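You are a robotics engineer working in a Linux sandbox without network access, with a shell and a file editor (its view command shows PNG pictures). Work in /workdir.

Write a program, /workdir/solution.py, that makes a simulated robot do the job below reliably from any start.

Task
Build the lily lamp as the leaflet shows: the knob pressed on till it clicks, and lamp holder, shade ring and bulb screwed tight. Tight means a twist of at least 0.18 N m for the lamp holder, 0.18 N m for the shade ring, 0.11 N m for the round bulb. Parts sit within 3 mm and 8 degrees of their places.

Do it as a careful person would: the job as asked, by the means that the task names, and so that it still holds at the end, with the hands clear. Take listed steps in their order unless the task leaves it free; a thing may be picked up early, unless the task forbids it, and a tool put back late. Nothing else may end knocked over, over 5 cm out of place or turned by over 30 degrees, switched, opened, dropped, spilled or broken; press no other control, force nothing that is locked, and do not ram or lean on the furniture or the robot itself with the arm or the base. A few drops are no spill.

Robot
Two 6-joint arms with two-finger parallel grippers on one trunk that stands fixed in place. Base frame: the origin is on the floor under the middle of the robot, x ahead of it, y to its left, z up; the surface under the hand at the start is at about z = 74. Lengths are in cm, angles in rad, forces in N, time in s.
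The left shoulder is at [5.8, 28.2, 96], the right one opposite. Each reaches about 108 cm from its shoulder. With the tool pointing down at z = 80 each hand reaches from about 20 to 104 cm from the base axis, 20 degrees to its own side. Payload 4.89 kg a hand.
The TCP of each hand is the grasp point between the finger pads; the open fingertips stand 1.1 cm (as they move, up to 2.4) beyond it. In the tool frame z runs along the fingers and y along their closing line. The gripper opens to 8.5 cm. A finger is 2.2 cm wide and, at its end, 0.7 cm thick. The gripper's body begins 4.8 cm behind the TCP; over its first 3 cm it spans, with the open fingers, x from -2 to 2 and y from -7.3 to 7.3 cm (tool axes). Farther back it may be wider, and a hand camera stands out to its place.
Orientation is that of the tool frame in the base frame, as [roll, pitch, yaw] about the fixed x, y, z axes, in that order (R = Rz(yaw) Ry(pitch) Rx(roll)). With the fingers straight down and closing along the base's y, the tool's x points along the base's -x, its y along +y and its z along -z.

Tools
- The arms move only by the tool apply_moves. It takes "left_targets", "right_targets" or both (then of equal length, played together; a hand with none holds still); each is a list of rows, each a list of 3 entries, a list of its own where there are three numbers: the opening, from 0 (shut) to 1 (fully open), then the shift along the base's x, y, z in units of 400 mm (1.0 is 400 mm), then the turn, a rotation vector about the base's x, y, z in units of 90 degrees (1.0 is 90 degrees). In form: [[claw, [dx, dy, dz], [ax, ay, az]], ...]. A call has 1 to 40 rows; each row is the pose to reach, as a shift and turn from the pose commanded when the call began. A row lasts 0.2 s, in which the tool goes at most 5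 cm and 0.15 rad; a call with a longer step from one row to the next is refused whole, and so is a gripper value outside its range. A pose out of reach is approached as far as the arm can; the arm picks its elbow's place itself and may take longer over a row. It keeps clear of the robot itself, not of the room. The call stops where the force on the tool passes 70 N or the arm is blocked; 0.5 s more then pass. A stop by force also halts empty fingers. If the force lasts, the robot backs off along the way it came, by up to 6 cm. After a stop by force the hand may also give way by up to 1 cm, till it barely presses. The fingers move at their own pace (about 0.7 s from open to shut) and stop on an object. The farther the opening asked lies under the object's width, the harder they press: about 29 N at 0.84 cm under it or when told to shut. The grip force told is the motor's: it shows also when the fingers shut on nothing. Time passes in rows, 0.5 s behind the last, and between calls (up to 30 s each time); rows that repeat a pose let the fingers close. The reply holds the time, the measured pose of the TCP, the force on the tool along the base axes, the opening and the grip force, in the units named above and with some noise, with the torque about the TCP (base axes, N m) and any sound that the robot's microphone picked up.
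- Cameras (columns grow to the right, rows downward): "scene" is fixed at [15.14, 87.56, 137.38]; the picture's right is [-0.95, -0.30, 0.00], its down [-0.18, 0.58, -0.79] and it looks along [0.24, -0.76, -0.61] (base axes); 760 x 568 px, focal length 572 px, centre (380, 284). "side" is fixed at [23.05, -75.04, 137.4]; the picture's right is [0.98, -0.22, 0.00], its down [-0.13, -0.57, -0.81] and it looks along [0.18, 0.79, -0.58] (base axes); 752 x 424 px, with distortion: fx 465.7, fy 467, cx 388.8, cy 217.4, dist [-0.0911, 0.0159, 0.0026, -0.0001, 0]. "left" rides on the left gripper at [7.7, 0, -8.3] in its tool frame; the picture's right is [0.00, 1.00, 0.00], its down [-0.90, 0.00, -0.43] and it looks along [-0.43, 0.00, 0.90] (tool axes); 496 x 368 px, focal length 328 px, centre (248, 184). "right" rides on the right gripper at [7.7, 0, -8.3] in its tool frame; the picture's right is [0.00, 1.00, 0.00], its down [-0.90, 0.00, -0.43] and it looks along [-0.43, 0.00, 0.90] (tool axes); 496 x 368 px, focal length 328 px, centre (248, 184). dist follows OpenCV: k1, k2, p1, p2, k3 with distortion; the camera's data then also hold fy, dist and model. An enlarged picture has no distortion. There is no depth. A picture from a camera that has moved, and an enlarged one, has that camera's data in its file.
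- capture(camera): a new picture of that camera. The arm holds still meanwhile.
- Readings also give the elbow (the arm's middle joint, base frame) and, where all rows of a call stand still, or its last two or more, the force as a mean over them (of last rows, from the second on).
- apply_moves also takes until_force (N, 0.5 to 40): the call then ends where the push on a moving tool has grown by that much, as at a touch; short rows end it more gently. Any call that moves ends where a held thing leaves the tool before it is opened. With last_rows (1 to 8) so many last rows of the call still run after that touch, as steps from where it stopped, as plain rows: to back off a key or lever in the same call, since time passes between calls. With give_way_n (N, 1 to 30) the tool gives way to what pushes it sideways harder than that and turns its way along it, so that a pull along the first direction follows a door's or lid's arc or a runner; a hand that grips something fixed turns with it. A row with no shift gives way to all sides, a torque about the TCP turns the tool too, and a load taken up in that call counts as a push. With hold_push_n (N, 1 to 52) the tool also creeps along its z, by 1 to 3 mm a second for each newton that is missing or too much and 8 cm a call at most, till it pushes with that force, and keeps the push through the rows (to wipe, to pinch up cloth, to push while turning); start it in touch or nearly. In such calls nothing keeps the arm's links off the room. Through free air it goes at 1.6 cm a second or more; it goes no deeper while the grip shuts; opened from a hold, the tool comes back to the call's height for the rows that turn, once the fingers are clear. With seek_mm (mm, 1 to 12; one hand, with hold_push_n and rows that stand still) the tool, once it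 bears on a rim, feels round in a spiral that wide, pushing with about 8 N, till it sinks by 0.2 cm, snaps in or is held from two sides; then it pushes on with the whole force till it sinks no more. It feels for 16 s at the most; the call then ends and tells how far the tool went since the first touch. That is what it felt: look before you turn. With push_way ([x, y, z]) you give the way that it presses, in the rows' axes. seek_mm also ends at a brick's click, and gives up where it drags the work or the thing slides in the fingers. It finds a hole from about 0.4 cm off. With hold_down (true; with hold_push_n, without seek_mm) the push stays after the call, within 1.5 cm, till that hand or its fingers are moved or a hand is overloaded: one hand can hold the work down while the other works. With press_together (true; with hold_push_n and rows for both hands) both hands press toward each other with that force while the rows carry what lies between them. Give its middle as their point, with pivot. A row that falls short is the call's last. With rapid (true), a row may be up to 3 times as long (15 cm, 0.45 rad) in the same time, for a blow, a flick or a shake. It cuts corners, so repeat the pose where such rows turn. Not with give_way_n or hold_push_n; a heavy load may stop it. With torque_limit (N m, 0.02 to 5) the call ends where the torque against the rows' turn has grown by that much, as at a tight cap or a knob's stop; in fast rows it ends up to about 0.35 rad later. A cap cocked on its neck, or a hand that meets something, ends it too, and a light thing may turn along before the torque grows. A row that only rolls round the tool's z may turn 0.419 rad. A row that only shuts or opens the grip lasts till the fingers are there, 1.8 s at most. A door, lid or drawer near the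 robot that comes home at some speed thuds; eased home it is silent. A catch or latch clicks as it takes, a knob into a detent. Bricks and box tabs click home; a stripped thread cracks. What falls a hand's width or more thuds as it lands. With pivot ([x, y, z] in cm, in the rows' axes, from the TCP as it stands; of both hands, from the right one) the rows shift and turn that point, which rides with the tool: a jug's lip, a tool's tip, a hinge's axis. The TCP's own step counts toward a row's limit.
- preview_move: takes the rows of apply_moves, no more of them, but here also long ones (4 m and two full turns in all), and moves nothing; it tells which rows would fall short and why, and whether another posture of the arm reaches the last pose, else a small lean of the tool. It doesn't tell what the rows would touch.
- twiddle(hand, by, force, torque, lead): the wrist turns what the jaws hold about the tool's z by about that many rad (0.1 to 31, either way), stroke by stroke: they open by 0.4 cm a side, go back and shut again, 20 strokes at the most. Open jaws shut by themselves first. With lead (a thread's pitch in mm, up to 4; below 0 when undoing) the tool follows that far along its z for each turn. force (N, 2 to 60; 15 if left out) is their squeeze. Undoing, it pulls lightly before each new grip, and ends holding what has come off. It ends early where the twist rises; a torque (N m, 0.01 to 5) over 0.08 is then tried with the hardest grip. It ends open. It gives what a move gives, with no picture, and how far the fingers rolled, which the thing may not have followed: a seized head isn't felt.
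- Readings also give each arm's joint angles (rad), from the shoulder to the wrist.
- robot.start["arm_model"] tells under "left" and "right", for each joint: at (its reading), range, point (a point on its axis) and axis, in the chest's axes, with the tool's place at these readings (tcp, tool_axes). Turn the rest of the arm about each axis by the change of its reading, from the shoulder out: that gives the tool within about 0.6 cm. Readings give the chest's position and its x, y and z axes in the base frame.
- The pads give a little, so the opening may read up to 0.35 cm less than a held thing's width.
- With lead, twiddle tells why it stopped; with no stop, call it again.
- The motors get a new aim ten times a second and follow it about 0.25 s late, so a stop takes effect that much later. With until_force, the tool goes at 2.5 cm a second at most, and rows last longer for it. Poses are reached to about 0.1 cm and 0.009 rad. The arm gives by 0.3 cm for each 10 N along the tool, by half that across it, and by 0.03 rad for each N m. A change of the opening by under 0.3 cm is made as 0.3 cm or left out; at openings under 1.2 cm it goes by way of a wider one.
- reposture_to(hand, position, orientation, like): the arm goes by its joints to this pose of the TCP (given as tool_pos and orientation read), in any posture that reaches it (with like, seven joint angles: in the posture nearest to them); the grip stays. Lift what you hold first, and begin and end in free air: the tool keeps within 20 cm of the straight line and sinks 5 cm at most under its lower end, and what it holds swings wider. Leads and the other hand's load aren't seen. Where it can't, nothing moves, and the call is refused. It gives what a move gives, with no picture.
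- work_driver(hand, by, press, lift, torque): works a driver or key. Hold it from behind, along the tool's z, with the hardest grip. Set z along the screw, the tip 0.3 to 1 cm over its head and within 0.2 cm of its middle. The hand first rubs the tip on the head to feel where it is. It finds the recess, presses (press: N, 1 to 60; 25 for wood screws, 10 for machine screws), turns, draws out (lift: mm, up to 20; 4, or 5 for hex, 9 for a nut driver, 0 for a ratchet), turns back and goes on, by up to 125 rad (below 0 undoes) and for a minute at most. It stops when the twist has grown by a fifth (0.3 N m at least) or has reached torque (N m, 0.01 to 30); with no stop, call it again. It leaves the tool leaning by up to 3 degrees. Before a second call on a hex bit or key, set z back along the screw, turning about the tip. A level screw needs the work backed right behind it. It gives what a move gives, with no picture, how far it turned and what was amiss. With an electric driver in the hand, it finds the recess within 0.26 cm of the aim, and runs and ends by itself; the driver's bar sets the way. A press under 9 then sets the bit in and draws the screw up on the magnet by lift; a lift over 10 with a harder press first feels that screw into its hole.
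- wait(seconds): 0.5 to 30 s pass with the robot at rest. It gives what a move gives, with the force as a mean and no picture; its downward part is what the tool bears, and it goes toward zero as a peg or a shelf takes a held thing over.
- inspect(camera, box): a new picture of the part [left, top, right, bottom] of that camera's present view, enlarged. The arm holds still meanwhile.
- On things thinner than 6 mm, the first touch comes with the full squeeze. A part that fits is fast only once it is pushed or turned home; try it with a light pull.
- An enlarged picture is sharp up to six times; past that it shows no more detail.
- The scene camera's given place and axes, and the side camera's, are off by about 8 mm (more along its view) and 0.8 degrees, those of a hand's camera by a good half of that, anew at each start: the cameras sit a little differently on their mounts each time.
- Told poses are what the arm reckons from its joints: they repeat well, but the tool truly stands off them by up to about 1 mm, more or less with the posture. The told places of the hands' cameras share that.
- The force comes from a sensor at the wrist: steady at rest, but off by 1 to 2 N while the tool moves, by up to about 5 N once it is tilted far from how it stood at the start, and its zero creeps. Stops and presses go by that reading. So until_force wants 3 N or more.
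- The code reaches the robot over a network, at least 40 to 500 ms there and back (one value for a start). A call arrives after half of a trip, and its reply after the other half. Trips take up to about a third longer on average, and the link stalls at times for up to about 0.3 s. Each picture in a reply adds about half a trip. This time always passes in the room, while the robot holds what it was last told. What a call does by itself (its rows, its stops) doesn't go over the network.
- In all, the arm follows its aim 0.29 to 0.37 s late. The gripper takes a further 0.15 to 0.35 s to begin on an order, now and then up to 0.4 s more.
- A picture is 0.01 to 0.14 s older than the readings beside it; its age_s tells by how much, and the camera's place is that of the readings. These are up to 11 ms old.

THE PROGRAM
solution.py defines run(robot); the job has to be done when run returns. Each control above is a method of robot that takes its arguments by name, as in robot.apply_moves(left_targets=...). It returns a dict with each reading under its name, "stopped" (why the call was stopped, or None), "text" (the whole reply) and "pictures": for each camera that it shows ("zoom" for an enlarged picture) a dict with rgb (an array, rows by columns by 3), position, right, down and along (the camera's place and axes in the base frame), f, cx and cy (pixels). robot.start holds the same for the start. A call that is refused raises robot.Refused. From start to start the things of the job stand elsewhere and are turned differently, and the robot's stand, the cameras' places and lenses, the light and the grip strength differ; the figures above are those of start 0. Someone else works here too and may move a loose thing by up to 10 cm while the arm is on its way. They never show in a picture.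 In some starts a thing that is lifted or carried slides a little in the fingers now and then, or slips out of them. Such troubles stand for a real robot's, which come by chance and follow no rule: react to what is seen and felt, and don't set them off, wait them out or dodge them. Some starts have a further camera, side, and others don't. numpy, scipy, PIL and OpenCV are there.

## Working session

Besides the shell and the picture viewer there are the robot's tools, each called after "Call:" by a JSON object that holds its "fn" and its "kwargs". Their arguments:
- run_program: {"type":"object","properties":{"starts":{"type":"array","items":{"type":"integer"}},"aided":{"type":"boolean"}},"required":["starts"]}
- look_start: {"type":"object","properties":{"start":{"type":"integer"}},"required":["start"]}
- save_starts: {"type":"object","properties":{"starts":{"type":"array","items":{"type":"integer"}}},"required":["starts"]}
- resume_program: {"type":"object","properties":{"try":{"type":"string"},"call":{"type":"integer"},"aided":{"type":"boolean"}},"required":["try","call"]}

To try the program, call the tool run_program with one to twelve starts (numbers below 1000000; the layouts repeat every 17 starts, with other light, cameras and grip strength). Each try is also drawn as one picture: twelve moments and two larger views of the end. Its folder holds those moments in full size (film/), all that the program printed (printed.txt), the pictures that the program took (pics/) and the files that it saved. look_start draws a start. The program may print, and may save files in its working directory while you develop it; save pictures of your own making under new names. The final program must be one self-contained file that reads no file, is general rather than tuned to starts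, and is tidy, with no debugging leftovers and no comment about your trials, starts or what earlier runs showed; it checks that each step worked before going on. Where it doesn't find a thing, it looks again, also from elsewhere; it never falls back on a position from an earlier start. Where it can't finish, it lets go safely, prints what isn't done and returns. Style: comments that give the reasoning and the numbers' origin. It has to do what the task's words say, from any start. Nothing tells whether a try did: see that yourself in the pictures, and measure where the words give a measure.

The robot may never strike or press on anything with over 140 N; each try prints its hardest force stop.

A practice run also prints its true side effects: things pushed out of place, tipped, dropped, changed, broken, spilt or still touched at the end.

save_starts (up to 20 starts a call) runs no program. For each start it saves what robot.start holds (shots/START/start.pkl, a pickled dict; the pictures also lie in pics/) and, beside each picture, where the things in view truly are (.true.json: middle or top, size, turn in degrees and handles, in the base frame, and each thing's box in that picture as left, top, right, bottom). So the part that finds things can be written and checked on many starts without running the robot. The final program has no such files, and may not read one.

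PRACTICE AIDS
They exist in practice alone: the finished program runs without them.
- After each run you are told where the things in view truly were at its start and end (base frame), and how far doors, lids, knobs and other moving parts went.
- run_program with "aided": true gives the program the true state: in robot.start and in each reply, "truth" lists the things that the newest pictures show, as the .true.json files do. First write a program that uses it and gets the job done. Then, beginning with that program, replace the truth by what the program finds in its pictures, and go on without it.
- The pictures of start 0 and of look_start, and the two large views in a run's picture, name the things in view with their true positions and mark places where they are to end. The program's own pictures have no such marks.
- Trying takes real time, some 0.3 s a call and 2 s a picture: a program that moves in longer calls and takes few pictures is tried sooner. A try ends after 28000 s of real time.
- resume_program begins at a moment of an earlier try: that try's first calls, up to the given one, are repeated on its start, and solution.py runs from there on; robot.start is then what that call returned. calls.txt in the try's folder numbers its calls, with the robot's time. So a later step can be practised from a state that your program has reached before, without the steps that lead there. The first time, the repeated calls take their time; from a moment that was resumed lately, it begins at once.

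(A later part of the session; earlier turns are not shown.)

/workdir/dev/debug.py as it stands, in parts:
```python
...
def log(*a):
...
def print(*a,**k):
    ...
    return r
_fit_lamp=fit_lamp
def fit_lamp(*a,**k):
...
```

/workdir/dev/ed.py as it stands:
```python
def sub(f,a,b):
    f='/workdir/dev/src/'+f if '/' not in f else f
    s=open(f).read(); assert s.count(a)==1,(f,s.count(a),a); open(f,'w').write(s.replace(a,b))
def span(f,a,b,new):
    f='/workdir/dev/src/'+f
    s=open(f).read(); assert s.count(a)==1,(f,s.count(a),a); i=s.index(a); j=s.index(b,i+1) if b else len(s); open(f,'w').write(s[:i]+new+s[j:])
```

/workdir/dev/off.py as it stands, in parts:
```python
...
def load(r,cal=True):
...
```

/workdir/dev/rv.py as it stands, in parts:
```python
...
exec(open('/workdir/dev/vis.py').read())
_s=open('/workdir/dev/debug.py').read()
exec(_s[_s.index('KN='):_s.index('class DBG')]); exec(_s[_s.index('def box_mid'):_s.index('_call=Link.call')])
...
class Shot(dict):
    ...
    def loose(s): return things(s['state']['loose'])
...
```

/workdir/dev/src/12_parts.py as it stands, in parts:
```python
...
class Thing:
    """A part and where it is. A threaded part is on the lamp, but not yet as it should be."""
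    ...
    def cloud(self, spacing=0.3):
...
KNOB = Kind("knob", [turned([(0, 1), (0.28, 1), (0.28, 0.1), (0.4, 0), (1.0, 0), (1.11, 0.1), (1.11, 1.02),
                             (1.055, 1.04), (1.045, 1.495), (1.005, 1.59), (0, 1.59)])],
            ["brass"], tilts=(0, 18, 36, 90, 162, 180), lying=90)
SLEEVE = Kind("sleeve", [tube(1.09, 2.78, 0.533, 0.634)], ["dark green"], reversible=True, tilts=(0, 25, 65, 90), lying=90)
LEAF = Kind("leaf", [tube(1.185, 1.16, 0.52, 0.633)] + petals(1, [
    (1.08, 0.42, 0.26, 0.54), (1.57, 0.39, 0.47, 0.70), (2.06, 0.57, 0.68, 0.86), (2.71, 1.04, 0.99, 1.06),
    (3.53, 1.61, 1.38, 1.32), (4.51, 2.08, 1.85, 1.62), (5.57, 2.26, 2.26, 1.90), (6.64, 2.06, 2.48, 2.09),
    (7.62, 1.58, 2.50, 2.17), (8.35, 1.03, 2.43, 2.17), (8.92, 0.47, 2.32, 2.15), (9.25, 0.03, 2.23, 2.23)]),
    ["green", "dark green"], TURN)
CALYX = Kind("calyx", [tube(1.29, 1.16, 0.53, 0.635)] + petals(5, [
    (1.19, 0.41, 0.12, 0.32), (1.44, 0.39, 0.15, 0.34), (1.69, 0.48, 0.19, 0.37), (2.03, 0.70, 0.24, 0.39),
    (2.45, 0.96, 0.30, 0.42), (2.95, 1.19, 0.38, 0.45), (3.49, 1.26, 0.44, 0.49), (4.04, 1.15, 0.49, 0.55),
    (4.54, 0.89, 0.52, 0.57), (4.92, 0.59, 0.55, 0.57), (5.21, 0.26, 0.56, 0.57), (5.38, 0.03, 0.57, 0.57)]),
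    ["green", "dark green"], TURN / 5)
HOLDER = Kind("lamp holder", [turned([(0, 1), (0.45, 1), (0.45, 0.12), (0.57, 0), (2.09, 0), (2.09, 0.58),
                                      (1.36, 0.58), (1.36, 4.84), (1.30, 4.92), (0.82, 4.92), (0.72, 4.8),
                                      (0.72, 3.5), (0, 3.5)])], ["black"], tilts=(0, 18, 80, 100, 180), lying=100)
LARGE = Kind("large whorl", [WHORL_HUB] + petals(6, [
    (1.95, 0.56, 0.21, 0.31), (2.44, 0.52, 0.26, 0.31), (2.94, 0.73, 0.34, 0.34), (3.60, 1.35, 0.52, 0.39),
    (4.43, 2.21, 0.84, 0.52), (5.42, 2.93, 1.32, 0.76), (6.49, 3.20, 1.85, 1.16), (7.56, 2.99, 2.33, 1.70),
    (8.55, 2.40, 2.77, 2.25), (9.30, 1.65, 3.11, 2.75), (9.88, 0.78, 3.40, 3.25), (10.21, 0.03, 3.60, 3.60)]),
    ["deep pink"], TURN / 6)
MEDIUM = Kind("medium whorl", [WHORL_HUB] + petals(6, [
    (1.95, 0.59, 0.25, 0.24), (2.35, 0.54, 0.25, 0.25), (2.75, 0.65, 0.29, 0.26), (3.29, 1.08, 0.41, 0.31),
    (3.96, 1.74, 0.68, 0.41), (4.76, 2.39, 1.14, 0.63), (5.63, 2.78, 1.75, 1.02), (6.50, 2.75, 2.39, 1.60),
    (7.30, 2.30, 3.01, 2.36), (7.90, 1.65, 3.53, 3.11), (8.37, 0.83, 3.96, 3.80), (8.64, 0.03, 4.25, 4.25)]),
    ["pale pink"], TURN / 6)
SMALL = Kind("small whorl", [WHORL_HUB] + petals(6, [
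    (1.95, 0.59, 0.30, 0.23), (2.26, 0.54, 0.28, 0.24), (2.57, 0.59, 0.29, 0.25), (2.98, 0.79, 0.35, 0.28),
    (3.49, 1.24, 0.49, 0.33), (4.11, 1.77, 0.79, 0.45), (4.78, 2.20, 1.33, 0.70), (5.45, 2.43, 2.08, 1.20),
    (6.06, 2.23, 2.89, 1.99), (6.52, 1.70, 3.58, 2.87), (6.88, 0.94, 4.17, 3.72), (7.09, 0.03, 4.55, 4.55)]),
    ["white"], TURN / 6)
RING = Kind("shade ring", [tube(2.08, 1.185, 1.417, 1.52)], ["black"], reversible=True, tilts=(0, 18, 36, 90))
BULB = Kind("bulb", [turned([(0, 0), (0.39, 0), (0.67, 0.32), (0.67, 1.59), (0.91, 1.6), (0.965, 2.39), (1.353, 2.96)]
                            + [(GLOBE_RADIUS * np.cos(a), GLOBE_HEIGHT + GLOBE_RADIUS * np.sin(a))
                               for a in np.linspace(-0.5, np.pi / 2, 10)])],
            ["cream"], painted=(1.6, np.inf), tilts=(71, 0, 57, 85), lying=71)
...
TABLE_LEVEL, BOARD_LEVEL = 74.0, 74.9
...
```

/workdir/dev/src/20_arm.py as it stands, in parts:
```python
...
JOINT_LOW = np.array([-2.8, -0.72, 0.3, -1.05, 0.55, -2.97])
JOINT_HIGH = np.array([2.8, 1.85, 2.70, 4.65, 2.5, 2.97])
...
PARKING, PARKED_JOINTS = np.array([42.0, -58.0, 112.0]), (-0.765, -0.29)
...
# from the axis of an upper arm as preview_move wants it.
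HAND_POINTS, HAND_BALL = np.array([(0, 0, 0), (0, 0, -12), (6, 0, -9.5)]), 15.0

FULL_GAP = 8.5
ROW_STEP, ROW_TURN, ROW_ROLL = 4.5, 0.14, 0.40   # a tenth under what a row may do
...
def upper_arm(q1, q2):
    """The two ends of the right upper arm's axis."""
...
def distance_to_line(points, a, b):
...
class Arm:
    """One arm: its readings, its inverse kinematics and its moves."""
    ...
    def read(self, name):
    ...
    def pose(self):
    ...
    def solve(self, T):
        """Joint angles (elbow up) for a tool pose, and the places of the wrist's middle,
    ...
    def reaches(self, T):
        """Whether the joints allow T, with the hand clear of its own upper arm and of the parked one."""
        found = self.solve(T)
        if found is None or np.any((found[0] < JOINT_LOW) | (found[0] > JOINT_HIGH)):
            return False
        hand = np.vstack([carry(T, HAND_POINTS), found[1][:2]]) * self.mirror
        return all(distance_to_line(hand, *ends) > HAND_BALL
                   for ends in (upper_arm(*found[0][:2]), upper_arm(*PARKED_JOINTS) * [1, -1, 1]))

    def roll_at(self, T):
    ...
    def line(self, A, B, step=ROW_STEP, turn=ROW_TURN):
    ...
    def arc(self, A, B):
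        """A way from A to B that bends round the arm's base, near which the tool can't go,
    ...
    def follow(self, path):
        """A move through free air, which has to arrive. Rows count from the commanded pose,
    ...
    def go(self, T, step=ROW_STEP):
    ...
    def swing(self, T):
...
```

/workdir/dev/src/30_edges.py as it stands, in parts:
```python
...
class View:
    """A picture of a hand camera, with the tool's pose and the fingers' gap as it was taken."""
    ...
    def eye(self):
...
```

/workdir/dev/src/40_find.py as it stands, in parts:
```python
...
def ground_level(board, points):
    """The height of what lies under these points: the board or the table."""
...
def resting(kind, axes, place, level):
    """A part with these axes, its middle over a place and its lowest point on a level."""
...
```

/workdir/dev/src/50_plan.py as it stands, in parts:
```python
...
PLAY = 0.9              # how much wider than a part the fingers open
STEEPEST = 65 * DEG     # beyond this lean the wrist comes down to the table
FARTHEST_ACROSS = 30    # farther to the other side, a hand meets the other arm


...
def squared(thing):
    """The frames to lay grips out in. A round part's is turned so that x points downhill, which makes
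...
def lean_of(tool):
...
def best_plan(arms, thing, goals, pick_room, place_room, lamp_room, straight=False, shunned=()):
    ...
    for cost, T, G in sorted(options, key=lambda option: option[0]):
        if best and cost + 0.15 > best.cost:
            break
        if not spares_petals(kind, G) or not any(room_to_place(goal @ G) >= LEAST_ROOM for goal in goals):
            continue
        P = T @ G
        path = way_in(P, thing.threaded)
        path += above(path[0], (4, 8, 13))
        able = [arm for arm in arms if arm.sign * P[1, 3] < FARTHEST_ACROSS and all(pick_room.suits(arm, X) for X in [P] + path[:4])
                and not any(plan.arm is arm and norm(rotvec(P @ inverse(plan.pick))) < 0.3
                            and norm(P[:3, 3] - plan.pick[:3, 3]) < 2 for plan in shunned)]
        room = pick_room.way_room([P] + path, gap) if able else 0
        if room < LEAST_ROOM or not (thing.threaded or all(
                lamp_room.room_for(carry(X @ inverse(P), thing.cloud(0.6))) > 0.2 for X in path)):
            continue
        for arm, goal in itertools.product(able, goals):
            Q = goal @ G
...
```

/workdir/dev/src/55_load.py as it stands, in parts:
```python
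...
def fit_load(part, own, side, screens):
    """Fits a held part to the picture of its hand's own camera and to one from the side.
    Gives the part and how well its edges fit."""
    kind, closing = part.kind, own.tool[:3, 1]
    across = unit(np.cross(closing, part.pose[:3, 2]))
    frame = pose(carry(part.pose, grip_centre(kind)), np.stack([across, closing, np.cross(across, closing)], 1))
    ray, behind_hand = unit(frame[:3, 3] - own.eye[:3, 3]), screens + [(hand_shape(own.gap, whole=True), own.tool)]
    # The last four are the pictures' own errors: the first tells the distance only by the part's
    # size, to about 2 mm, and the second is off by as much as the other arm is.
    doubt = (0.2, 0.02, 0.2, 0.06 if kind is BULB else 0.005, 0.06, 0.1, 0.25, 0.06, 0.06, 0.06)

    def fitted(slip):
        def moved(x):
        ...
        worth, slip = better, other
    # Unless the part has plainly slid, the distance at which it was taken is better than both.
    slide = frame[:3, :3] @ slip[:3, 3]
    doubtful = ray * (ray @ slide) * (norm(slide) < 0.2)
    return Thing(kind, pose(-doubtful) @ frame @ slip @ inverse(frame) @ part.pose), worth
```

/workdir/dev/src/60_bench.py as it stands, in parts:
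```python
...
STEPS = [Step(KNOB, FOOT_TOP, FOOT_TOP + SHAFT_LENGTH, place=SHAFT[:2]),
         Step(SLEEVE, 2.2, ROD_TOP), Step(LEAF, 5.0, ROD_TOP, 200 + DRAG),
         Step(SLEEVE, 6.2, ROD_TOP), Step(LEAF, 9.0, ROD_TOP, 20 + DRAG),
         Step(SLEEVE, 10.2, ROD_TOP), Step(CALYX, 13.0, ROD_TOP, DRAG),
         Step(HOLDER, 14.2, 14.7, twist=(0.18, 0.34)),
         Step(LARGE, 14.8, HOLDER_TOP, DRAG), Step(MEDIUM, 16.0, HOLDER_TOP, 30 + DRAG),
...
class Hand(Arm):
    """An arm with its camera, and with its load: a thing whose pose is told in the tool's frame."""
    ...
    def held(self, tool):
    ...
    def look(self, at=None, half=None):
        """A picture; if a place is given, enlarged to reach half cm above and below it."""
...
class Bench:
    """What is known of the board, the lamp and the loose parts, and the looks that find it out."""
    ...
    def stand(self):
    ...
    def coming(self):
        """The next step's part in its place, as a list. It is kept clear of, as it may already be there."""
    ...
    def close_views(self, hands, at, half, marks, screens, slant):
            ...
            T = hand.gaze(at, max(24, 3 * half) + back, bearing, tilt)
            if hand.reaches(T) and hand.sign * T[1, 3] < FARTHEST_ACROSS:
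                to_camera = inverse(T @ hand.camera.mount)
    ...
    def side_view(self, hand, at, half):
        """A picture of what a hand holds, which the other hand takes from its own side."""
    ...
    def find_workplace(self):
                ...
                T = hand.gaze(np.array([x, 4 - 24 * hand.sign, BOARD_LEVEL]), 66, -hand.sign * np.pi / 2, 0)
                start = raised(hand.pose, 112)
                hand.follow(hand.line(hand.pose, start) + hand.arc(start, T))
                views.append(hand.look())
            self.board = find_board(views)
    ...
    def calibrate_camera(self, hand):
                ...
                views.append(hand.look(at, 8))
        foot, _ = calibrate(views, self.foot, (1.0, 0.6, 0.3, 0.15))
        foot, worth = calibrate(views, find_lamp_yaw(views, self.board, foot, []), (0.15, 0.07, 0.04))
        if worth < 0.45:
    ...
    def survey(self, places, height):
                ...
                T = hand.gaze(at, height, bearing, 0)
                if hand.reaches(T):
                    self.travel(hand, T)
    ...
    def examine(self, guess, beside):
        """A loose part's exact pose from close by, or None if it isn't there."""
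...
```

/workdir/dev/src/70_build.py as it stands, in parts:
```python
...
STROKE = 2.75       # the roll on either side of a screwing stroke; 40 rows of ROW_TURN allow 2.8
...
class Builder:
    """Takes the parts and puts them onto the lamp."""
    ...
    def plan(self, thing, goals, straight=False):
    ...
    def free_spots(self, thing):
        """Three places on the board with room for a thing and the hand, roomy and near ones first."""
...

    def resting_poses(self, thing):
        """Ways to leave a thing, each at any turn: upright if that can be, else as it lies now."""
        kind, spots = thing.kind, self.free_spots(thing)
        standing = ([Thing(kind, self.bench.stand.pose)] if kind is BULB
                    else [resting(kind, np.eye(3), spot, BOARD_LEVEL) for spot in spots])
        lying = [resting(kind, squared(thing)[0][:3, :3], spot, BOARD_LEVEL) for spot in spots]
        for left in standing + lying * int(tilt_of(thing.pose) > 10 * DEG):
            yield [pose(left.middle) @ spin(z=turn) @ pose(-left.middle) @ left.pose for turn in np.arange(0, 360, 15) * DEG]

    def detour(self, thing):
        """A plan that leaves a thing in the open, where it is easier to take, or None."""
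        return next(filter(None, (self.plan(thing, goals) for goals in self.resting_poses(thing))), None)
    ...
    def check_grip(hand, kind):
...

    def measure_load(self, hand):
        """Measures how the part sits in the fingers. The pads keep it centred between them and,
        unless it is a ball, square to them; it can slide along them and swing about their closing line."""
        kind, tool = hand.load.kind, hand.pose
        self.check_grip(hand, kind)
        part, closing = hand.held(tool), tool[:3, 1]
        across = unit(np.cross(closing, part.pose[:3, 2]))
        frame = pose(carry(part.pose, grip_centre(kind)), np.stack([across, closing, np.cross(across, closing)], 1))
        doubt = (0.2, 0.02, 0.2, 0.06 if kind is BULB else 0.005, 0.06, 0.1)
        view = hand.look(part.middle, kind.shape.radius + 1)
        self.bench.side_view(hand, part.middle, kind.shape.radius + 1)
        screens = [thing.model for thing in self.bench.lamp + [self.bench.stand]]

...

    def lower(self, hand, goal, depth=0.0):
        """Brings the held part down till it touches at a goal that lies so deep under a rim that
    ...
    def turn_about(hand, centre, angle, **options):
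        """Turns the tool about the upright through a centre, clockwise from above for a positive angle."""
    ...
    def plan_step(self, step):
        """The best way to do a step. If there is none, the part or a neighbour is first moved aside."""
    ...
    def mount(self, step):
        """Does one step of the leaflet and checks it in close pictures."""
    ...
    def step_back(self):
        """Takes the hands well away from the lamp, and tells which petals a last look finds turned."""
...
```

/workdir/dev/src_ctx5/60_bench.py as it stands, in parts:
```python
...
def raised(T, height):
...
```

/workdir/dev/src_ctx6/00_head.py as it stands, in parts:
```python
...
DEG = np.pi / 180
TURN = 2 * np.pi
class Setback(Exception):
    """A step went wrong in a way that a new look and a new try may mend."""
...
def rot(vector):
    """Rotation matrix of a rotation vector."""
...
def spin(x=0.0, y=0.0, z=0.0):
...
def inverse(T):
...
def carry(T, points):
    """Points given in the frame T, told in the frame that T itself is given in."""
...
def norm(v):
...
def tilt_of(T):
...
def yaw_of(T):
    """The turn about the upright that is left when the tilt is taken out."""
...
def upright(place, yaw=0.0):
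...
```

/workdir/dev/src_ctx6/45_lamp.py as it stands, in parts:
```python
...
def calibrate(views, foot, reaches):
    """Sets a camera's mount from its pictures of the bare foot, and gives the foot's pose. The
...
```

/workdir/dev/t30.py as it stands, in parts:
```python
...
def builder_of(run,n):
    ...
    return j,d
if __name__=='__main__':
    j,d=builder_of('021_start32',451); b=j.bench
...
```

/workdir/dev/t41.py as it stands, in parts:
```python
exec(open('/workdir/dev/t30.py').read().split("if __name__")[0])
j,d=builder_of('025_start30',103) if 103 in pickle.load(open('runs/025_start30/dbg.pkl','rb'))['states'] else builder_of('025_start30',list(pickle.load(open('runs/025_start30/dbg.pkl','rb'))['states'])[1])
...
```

```bash
cd /workdir && export OMP_NUM_THREADS=1 && cat > /tmp/e.py <<'E'
exec(open('/workdir/dev/ed.py').read())
sub('55_load.py','0.06, 0.1, 0.25, 0.06, 0.06, 0.06)','0.06, 0.1, 0.15, 0.06, 0.06, 0.06)')
sub('55_load.py','to about 2 mm, and the second','to about 1.5 mm, and the second')
sub('55_load.py','''    # Unless the part has plainly slid, the distance at which it was taken is better than both.
    slide = frame[:3, :3] @ slip[:3, 3]
    doubtful = ray * (ray @ slide) * (norm(slide) < 0.2)
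    return Thing(kind, pose(-doubtful) @ frame @ slip @ inverse(frame) @ part.pose), worth
''','''    # Unless the part has plainly slid, the distance at which it was taken is better than both.
    if norm(slip[:3, 3]) < 0.2:
        along = ray @ frame[:3, :3]
        slip = pose(-along * (along @ slip[:3, 3])) @ slip
    else:
        worth, slip = fitted(slip)
    return Thing(kind, frame @ slip @ inverse(frame) @ part.pose), worth
''')
span('70_build.py','    def measure_load','    def lower','''    def measure_load(self, hand):
        """Measures how the part sits in the fingers: it may have slid or swung since it was taken."""
        bench, part = self.bench, hand.held(hand.pose)
        self.check_grip(hand, part.kind)
        own = hand.look(part.middle, part.kind.shape.radius + 1)
        side = bench.side_view(hand, part.middle, part.kind.shape.radius + 1)
        seen, worth = fit_load(part, own, side, [thing.model for thing in bench.lamp + [bench.stand]])
        if worth < 0.35:
            raise Setback(f"the {part.kind.name} doesn't sit in the fingers as it was taken")
        hand.load = Thing(part.kind, inverse(own.tool) @ seen.pose)

''')
# across limit into reaches
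sub('50_plan.py','''FARTHEST_ACROSS = 30    # farther to the other side, a hand meets the other arm
''','')
sub('50_plan.py','''if arm.sign * P[1, 3] < FARTHEST_ACROSS and all(''','''if all(''')
sub('60_bench.py','''if hand.reaches(T) and hand.sign * T[1, 3] < FARTHEST_ACROSS:''','''if hand.reaches(T):''')
sub('20_arm.py','''HAND_POINTS, HAND_BALL = np.array([(0, 0, 0), (0, 0, -12), (6, 0, -9.5)]), 15.0
''','''HAND_POINTS, HAND_BALL = np.array([(0, 0, 0), (0, 0, -12), (6, 0, -9.5)]), 15.0
FARTHEST_ACROSS = 33.0      # farther to the other side, such a ball meets the other hand
''')
sub('20_arm.py','''with the hand clear of its own upper arm and of the parked one."""''','''with the hand clear of its own upper arm and of the waiting arm."""''')
sub('20_arm.py','''        return all(distance_to_line(hand, *ends) > HAND_BALL
                   for ends in (upper_arm(*found[0][:2]), upper_arm(*PARKED_JOINTS) * [1, -1, 1]))
''','''        arms = upper_arm(*found[0][:2]), upper_arm(*PARKED_JOINTS) * [1, -1, 1]
        return hand[:, 1].max() < FARTHEST_ACROSS and all(distance_to_line(hand, *ends) > HAND_BALL for ends in arms)
''')
sub('60_bench.py','''                start = raised(hand.pose, 112)
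                hand.follow(hand.line(hand.pose, start) + hand.arc(start, T))
''','''                hand.go(raised(hand.pose, 112))
                hand.swing(T)
''')
sub('60_bench.py','''        foot, _ = calibrate(views, self.foot, (1.0, 0.6, 0.3, 0.15))
''','''        if len(views) < 3:
            raise Setback(f"the {hand.side} arm can't get over the foot")
        foot, _ = calibrate(views, self.foot, (1.0, 0.6, 0.3, 0.15))
''')
s=open('/workdir/dev/debug.py').read()
s=s.replace("_fit_lamp=fit_lamp","_fit_load=fit_load\ndef fit_load(*a,**k):\n    r=_fit_load(*a,**k); log('    fit_load worth',r[1]); return r\n_fit_lamp=fit_lamp")
open('/workdir/dev/debug.py','w').write(s)
E
python /tmp/e.py; grep -n "examine knob" runs/026_start36/log.txt | cut -c1-160; cat > dev/t46.py <<'E'
# plans for awkward attitudes after a drop
exec(open('/workdir/dev/t30.py').read().split("if __name__")[0])
d=pickle.load(open('runs/026_start38/dbg.pkl','rb')); n=sorted(d['states'])[1]
for kind,tilt in ((KNOB,90),(KNOB,180),(HOLDER,100),(HOLDER,180),(RING,90),(LEAF,180),(CALYX,180),(SMALL,180)):
  for way in (0,100,230):
    j,_=builder_of('026_start38',n); b=j.bench
    i=[s.kind for s in STEPS].index(kind); b.mounted=[Thing(s.kind,s.seat) for s in STEPS[:i]]
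    b.loose=[resting(kind,rot((0,0,way*DEG))@rot((0,tilt*DEG,0)),carry(b.board,(-6,-16,0)),BOARD_LEVEL)]
    out=[]
    def aside(plan):
        out.append('aside(%s %.0f->%.0f tilt %.0f)'%(plan.arm.side,lean_of(plan.pick)/DEG,lean_of(plan.goal@inverse(plan.thing.pose)@plan.pick)/DEG,tilt_of(plan.goal)/DEG)); b.loose=[Thing(kind,plan.goal)]
    j.move_aside=aside; t=time.time()
    try: p=j.plan_step(STEPS[i]); out.append('OK %.0f->%.0f'%(lean_of(p.pick)/DEG,lean_of(p.goal@inverse(p.thing.pose)@p.pick)/DEG))
    except Setback as e: out.append('FAIL')
    print(kind.name,tilt,way,*out,'%.0fs'%(time.time()-t),flush=True)
E
timeout 570 python dev/t46.py
```

```text
20:  98  275.6 examine knob [ 33.68 -16.03  75.69] -> [ 33.69 -15.98  75.69] tilt 0 err [-0.01  0.02 -0.01] tilt 0/0
47: 191  530.7 examine knob [ 34.99 -14.57  75.69] -> [ 35.04 -14.63  75.7 ] tilt 0 err [ 0.04 -0.03 -0.  ] tilt 0/0
knob 90 0 OK 50->40 0s
knob 90 100 OK 60->30 0s
knob 90 230 OK 40->50 0s
knob 180 0 OK 10->10 1s
knob 180 100 OK 10->10 1s
knob 180 230 OK 10->10 1s
lamp holder 100 0 aside(right 50->50 tilt 0) OK 0->0 1s
lamp holder 100 100 aside(right 40->60 tilt 0) OK 0->0 0s
lamp holder 100 230 aside(left 40->60 tilt 0) OK 0->0 0s
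lamp holder 180 0 OK 0->0 0s
lamp holder 180 100 OK 0->0 0s
lamp holder 180 230 OK 0->0 0s
shade ring 90 0 aside(left 42->50 tilt 0) OK 0->0 1s
shade ring 90 100 aside(right 50->40 tilt 0) OK 0->0 1s
shade ring 90 230 aside(left 40->50 tilt 0) OK 0->0 1s
leaf 180 0 aside(right 0->0 tilt 180) aside(right 0->0 tilt 180) aside(right 0->0 tilt 180) aside(right 0->0 tilt 180) FAIL 5s
leaf 180 100 aside(right 0->0 tilt 180) aside(right 0->0 tilt 180) aside(right 0->0 tilt 180) aside(right 0->0 tilt 180) FAIL 5s
leaf 180 230 aside(right 0->0 tilt 180) aside(right 0->0 tilt 180) aside(right 0->0 tilt 180) aside(right 0->0 tilt 180) FAIL 5s
calyx 180 0 FAIL 1s
calyx 180 100 FAIL 1s
calyx 180 230 FAIL 1s
small whorl 180 0 FAIL 0s
small whorl 180 100 FAIL 0s
small whorl 180 230 FAIL 0s
```

```bash
cd /workdir && export OMP_NUM_THREADS=1 && ls shots | tr '\n' ' '; cat > /tmp/l.py <<'E'
import json,glob,numpy as np
ab={'stem sleeve':'S','stem leaf':'L','green star calyx':'C','large petal whorl':'WL','medium petal whorl':'WM','small petal whorl':'WS','lamp holder':'H','shade ring':'R','round bulb':'B','dimmer knob':'K'}
for s in range(17):
    fs=glob.glob(f'/workdir/shots/{s}/pics/*scene*.true.json')
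    if not fs: continue
    d=json.load(open(fs[0])); d=d if isinstance(d,list) else d.get('things',d)
    f=[t for t in d if t['name']=='lamp foot'][0]; c=np.array(f['centre'])
    print(s,c[:2],f['yaw'],' '.join('%s(%d,%d%s)'%(ab[t['name']],*(np.array(t['centre'])-c)[:2].round(),',t%d'%t['tilt'] if t['tilt']>3 else '') for t in d if t['name'] in ab))
E
python /tmp/l.py
```

```text
0 1 10 11 12 13 14 15 16 2 3 4 5 6 7 8 9 0 [49. 10.] -90.0 S(-9,-18) L(-19,38,t5) S(-23,14,t90) L(-22,24) S(-10,36) C(8,13) WL(2,32) WM(4,-18) WS(-10,-40) H(-3,15) R(-20,-2) B(-20,-26,t71) K(-10,11)
1 [74.  5.] -90.0 S(-10,27) L(-16,45,t35) S(-23,29,t90) L(-17,20) S(-20,10) C(8,13) WL(2,32) WM(3,-17) WS(-14,-38) H(-11,5) R(-14,12) B(-10,-30,t71) K(-18,1)
2 [44.  5.] -90.0 S(-20,-1) L(-19,43) S(-12,20) L(-13,29) S(-23,20,t90) C(8,13) WL(2,32) WM(2,-17) WS(-8,-40) H(-11,8) R(-11,-2) B(-10,-12,t71) K(-10,-21)
3 [49. 10.] -90.0 S(-16,5) L(-15,39) S(-9,8) L(-16,24) S(-16,-17) C(8,13) WL(2,32) WM(4,-18) WS(-2,-38) H(-13,-10) R(-22,-4,t17) B(-21,-36,t61) K(-22,21)
4 [53.4 10.6] -89.0 S(-7,11) L(-14,39) S(-12,30) L(-14,20) S(-22,9,t90) C(7,13) WL(2,32) WM(3,-22) WS(-11,-42) H(-19,3) R(-17,-31) B(-18,-16,t71) K(-12,13)
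5 [43.8  0.3] -90.0 S(-10,-1) L(-22,45,t36) S(-18,-2) L(-18,18) S(-10,42) C(8,13) WL(2,32) WM(4,-18) WS(4,-37) H(-20,-12) R(-12,9) B(-18,8,t71) K(-16,-30)
6 [74.  5.] -90.0 S(-15,-12) L(-16,42) S(-12,32) L(-18,20) S(-23,4,t90) C(8,13) WL(2,32) WM(4,-18) WS(2,-39) H(-8,-17) R(-15,2) B(-16,-32,t71) K(-22,-28)
7 [53.2  6.4] -89.0 S(-18,10) L(-20,43) S(-11,36) L(-17,24) S(-12,29) C(7,13) WL(1,32) WM(4,-18) WS(-8,-40) H(-6,13) R(-18,3) B(-7,-24,t71) K(-9,-15)
8 [49.  0.] -90.0 S(-10,25) L(-14,40) S(-10,18) L(-16,24) S(-14,13) C(8,13) WL(4,32) WM(4,-18) WS(-10,-42) H(-12,-14) B(-12,4,t71) K(-22,22)
9 [59.  0.] -90.0 S(-24,10,t90) L(-17,36) S(-22,-5) L(-18,22) S(-13,-3) C(8,13) WL(2,32) WM(4,-18) WS(-13,-40) H(-13,3) R(-13,14) B(-8,-21,t71) K(-10,21)
10 [49.   8.3] -90.0 S(-24,17,t90) L(-14,35) S(-11,1) L(-18,25) S(-23,-1,t90) C(8,13) WL(2,31) WM(4,-18) WS(-6,-34) H(-9,-18) R(-18,-27) B(-17,-35,t71) K(-11,10)
11 [44.2 -0.1] -3.0 S(-6,10) L(-13,40) S(-4,-15) L(-12,25) S(-11,5) C(12,13) WL(7,32) WM(9,-18) WS(-6,-36) H(-15,-4) R(-15,-12) B(7,-34,t71) K(-17,9,t29)
12 [53.6 11. ] -90.0 S(-23,-3,t90) L(-15,43,t35) S(-2,14) L(-20,9) S(-12,4) C(7,13) WL(2,32) WM(4,-18) WS(-9,-44,t17) H(-12,11) R(-12,-6) B(-14,-30,t71) K(-11,18)
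13 [44.  5.] -90.0 S(-19,5) L(-15,39) S(-2,17) L(-19,20,t6) S(-14,30) C(8,13) WL(2,32) WM(4,-18) WS(0,-38) H(-13,-15) R(-20,-32) B(-17,-9,t71) K(-6,-11)
14 [49. 10.] -90.0 S(-23,-3,t90) L(-16,36) S(-20,-14) L(-17,23) S(-10,37) C(8,13) WL(2,32) WM(4,-18) WS(-13,-36) H(-20,8) R(-22,-23,t18) B(3,-37,t71) K(-12,-4)
15 [44. 10.] -90.0 S(-10,10) L(-17,40) S(-20,-3) L(-16,23) S(-13,-2) C(8,13) WL(2,32) WM(4,-18) WS(0,-37) H(-18,3) R(-21,-28,t19) B(-15,-34,t71) K(-8,-15)
16 [48.8  4.9] -90.0 S(-2,18) L(-18,33) S(-8,11) L(-20,21) S(-9,-10) C(7,13) WL(2,32) WM(4,-18) WS(1,-39) H(-15,-8) R(-17,-34) B(-21,6,t59) K(-12,-1)
```

```bash
cd /workdir && export OMP_NUM_THREADS=1 && cat > /tmp/e.py <<'E'
exec(open('/workdir/dev/ed.py').read())
span('70_build.py','    def resting_poses','    def detour','''    def resting_poses(self, thing):
        """Ways to leave a thing, each at any turn: upright if that can be, else as it lies now. One grip
        can't right a part that is upside down, so that is laid on its side first."""
        kind, spots, tilt = thing.kind, self.free_spots(thing), tilt_of(thing.pose)
        ways = [Thing(kind, self.bench.stand.pose)] if kind is BULB else [resting(kind, np.eye(3), spot, BOARD_LEVEL) for spot in spots]
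        if kind.lying and tilt > 10 * DEG:
            ways += [resting(kind, rot((0, kind.lying, 0)), spot, BOARD_LEVEL) for spot in spots]
        for left in ways:
            yield [pose(left.middle) @ spin(z=turn) @ pose(-left.middle) @ left.pose for turn in np.arange(0, 360, 15) * DEG]

''')
E
cp dev/src/70_build.py /tmp/70_before.py; python /tmp/e.py; sed -i 's/(KNOB,180),(HOLDER,100),(HOLDER,180),(RING,90),(LEAF,180),(CALYX,180),(SMALL,180)/(KNOB,179),(HOLDER,179),(BULB,71)/' dev/t46.py; timeout 570 python dev/t46.py; grep -h move_aside runs/02[156]_*/log.txt | awk '{print $NF}' | sort | uniq -c
```

```text
knob 90 0 OK 50->40 0s
knob 90 100 OK 60->30 0s
knob 90 230 OK 40->50 0s
knob 179 0 aside(right 49->40 tilt 90) OK 40->50 1s
knob 179 100 aside(right 59->30 tilt 90) OK 40->50 1s
knob 179 230 aside(left 39->50 tilt 90) OK 50->40 1s
lamp holder 179 0 FAIL 3s
lamp holder 179 100 FAIL 3s
lamp holder 179 230 FAIL 3s
bulb 71 0 aside(right 42->30 tilt 0) OK 0->0 1s
bulb 71 100 aside(right 52->30 tilt 0) OK 0->0 1s
bulb 71 230 aside(left 41->30 tilt 0) OK 0->0 1s
     45 0.00
      1 35.36
      3 71.00
```

```bash
cd /workdir && export OMP_NUM_THREADS=1 && cat > /tmp/e.py <<'E'
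exec(open('/workdir/dev/ed.py').read())
span('70_build.py','    def resting_poses','    def detour','''    def resting_poses(self, thing):
        """Ways to leave a thing, each at any turn: upright if that can be, else as it lies now. One grip
        can't right a part that is upside down, so that is laid on its side instead."""
        kind, spots, tilt = thing.kind, self.free_spots(thing), tilt_of(thing.pose)
        standing = ([Thing(kind, self.bench.stand.pose)] if kind is BULB
                    else [resting(kind, np.eye(3), spot, BOARD_LEVEL) for spot in spots])
        axes = rot((0, kind.lying, 0)) if tilt > 135 * DEG else squared(thing)[0][:3, :3]
        lying = [resting(kind, axes, spot, BOARD_LEVEL) for spot in spots if tilt > 10 * DEG]
        for left in standing + lying:
            yield [pose(left.middle) @ spin(z=turn) @ pose(-left.middle) @ left.pose for turn in np.arange(0, 360, 15) * DEG]

''')
E
python /tmp/e.py; cat > dev/dry.py <<'E'
# kinematic dry run on random layouts: python dev/dry.py FIRST LAST
import sys,glob,time,traceback
for f in sorted(glob.glob('/workdir/dev/src/*.py')): exec(compile(open(f).read(),f,'exec'))
np.set_printoptions(precision=1,suppress=True)
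class FL:
    readings={f'{s}_{k}':v for s in('left','right') for k,v in dict(grasp_force=0,finger_gap=3).items()}; clicked=False
notes=[]
Arm.pose=property(lambda s:s.T); Arm.gap=property(lambda s:s.g); Arm.roll=property(lambda s:s.roll_at(s.T)); Arm.g=3.0
def play(s,path,**k):
    bad=[T for T in path if not s.reaches(T)]
    if bad:
        q=[s.solve(T) for T in bad]
        over=max(9 if x is None else np.max(np.maximum(JOINT_LOW-x[0],x[0]-JOINT_HIGH)) for x in q)
        fr=[f.name for f in traceback.extract_stack()[-6:-1] if f.name not in('follow','go','cross','travel')]
        notes.append('rows out %d over %.2f %s %s'%(len(bad),over,s.side,fr[-2:]))
    s.T=path[-1]
Arm.play=play
def set_fingers(s,o): s.opening=o; s.g=o if o else s.g-PLAY
Arm.set_fingers=set_fingers
Hand.look=lambda s,*a:View.__new__(type('V',(View,),dict(camera=s.camera,tool=s.T)))
fit_thing=lambda t,*a:(t,1.0); colour_share=lambda *a:1; fit_load=lambda p,*a:(p,1.0); measure=lambda g,*a:g
fit_lamp=lambda v,f,*a:(f,np.ones(99) if v else np.ones(0)); calibrate=lambda v,f,r:(f,1.0); find_lamp_yaw=lambda v,b,f,m:f
Bench.find_threaded=lambda b,v:b.coming[0] if v else None
def lower(j,h,goal,depth=0):
    h.go(raised(goal@inverse(h.load.pose),h.pose[2,3])); h.go(goal@inverse(h.load.pose),0.5); return True
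Builder.lower=lower; Arm.feel=lambda *a:True; Builder.tighten=lambda *a:0.5
Arm.twist=lambda s,a:setattr(s,'T',s.T@spin(z=a))
def stroke(j,h,c): j.turn_about(h,c,STROKE-h.roll); return True
Builder.stroke=stroke
_ma=Builder.move_aside
def ma(j,p): notes.append('aside '+p.thing.kind.name); _ma(j,p)
Builder.move_aside=ma
def layout(seed):
    rng=np.random.default_rng(seed); j=Builder.__new__(Builder); j.link=FL(); j.tried=[]; b=j.bench=Bench(j.link)
    for h in b.hands: h.T=h.home
    c=np.array([rng.choice([44,44,49,49,54,59,64,74]),rng.uniform(-1,11),BOARD_LEVEL])
    b.board=upright(c-[3,0,0],rng.uniform(-1,1)*DEG); b.foot=upright(c,-90*DEG if rng.random()<0.7 else rng.uniform(0,TURN)); b.sighted_by=b.hands[0]
    R={LARGE:(2,2,31,32),CALYX:(7.5,7.5,13,13),MEDIUM:(2,4,-22,-17),SMALL:(-14,4,-44,-34),LEAF:(-22,-12,8,45),SLEEVE:(-24,-2,-19,43),HOLDER:(-21,-3,-19,16),RING:(-23,-10,-35,15),BULB:(-22,7,-38,9),KNOB:(-23,-6,-31,23)}
    for k in (LARGE,CALYX,MEDIUM,SMALL,LEAF,LEAF,HOLDER,BULB,RING,SLEEVE,SLEEVE,SLEEVE,KNOB):
        tree=cKDTree(np.vstack([t.cloud(0.6)[:,:2] for t in b.lamp+b.fixtures+b.loose]))
        for _ in range(500):
            p=c+[rng.uniform(*R[k][:2]),rng.uniform(*R[k][2:]),0]
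            tilt=k.lying if k is BULB or (k is SLEEVE and rng.random()<0.25) or (k in(KNOB,HOLDER) and rng.random()<0.05) else 0
            ax=rot((0,0,rng.uniform(0,TURN)))@rot((0,tilt,0)); t=resting(k,ax,p,BOARD_LEVEL); pts=t.cloud(0.6)
            low=pts[pts[:,2]<pts[:,2].min()+0.15]; lv=np.unique(ground_level(b.board,low))
            if len(lv)>1 or (lv[0]<BOARD_LEVEL and ground_level(b.board,pts[pts[:,2]<pts[:,2].min()+1]).max()>TABLE_LEVEL): continue
            if tree.query(pts[:,:2])[0].min()>(0.3 if k in(MEDIUM,CALYX,LARGE) else 1.5): b.loose.append(resting(k,ax,p,lv[0])); break
        else: return None
    return j
if __name__=='__main__':
  for seed in range(int(sys.argv[1]),int(sys.argv[2])):
    j=layout(seed); t=time.time(); notes.clear()
    if j is None: continue
    b=j.bench; res='ok'
    try:
        for th in list(b.loose):
            if b.examine(th,b.loose) is None: notes.append('NOVIEW '+th.kind.name)
        for st in STEPS:
            j.link.clicked=False; j.mount(st)
        j.step_back()
    except Setback as e:
        k=STEPS[min(12,len(b.mounted))].kind; res='FAIL step %d %s %s'%(len(b.mounted)+1,e,[(x.middle-b.foot[:3,3],round(tilt_of(x.pose)/DEG)) for x in b.loose if x.kind is k])
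    print(seed,b.foot[:2,3],round(yaw_of(b.foot)/DEG),res,[n for n in notes if n!='aside bulb'],'%.0fs'%(time.time()-t),flush=True)
E
(timeout 570 python dev/dry.py 0 100 > /tmp/a.txt 2>&1 &  timeout 570 python dev/dry.py 100 200 > /tmp/b.txt 2>&1; wait); cat /tmp/a.txt /tmp/b.txt | cut -c1-330
```

```text
0 [64.   2.2] -90 ok [] 32s
1 [49.  10.4] 112 ok [] 29s
2 [64.   2.6] -90 ok ['aside sleeve'] 40s
3 [64.   1.8] -90 ok [] 32s
4 [59.   5.1] -90 ok [] 34s
5 [59.   8.7] -90 ok [] 32s
6 [49.   3.1] -90 ok [] 29s
7 [74.   9.8] -90 ok ['aside lamp holder'] 31s
8 [59.  10.8] -47 ok [] 31s
9 [49.   2.4] -102 ok ['aside shade ring'] 38s
10 [64.   1.5] -90 ok [] 32s
11 [44.  5.] -90 ok ['aside lamp holder', 'aside shade ring'] 37s
12 [54.  10.4] -90 ok [] 36s
13 [74.   9.3] -90 ok [] 39s
14 [44.   3.3] -129 ok ['aside lamp holder', 'aside shade ring'] 36s
15 [74.   8.8] -90 ok [] 42s
100 [64.   6.2] -90 ok ['aside sleeve'] 30s
101 [49.   3.3] -90 ok ['aside shade ring'] 32s
102 [49.  6.] -90 ok ['aside shade ring'] 32s
103 [54.   1.7] -51 ok ['aside shade ring'] 44s
104 [59.   7.3] -90 ok [] 35s
105 [49.  10.9] -90 ok [] 29s
106 [54.  -0.5] -90 ok [] 33s
107 [44.   4.7] 177 ok ['aside shade ring'] 33s
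108 [44.   6.6] -90 FAIL step 6 the sleeve can't be taken as it lies [(array([-22.1,   4. ,   0.2]), 90)] [] 36s
109 [54.   9.1] -90 ok ['aside shade ring'] 30s
110 [54.   5.1] -90 ok ['aside sleeve'] 38s
111 [49.  1.] -90 ok ['aside shade ring'] 36s
112 [44.   9.1] -90 ok ['aside shade ring'] 38s
113 [49.   0.8] -90 ok ['aside knob'] 34s
114 [44.   0.7] -141 ok ['aside sleeve'] 40s
115 [59.   6.2] 0 ok ['aside shade ring'] 36s
```

```bash
cd /workdir; ls; wc -l dev/src/*
```

```text
dev
pics
runs
shots
solution.py
start0
v
   106 dev/src/00_head.py
    86 dev/src/10_shapes.py
    95 dev/src/12_parts.py
    43 dev/src/15_hand.py
   224 dev/src/20_arm.py
   215 dev/src/30_edges.py
   245 dev/src/40_find.py
    82 dev/src/45_lamp.py
   221 dev/src/50_plan.py
    50 dev/src/55_load.py
   321 dev/src/60_bench.py
   402 dev/src/70_build.py
  2090 total
```

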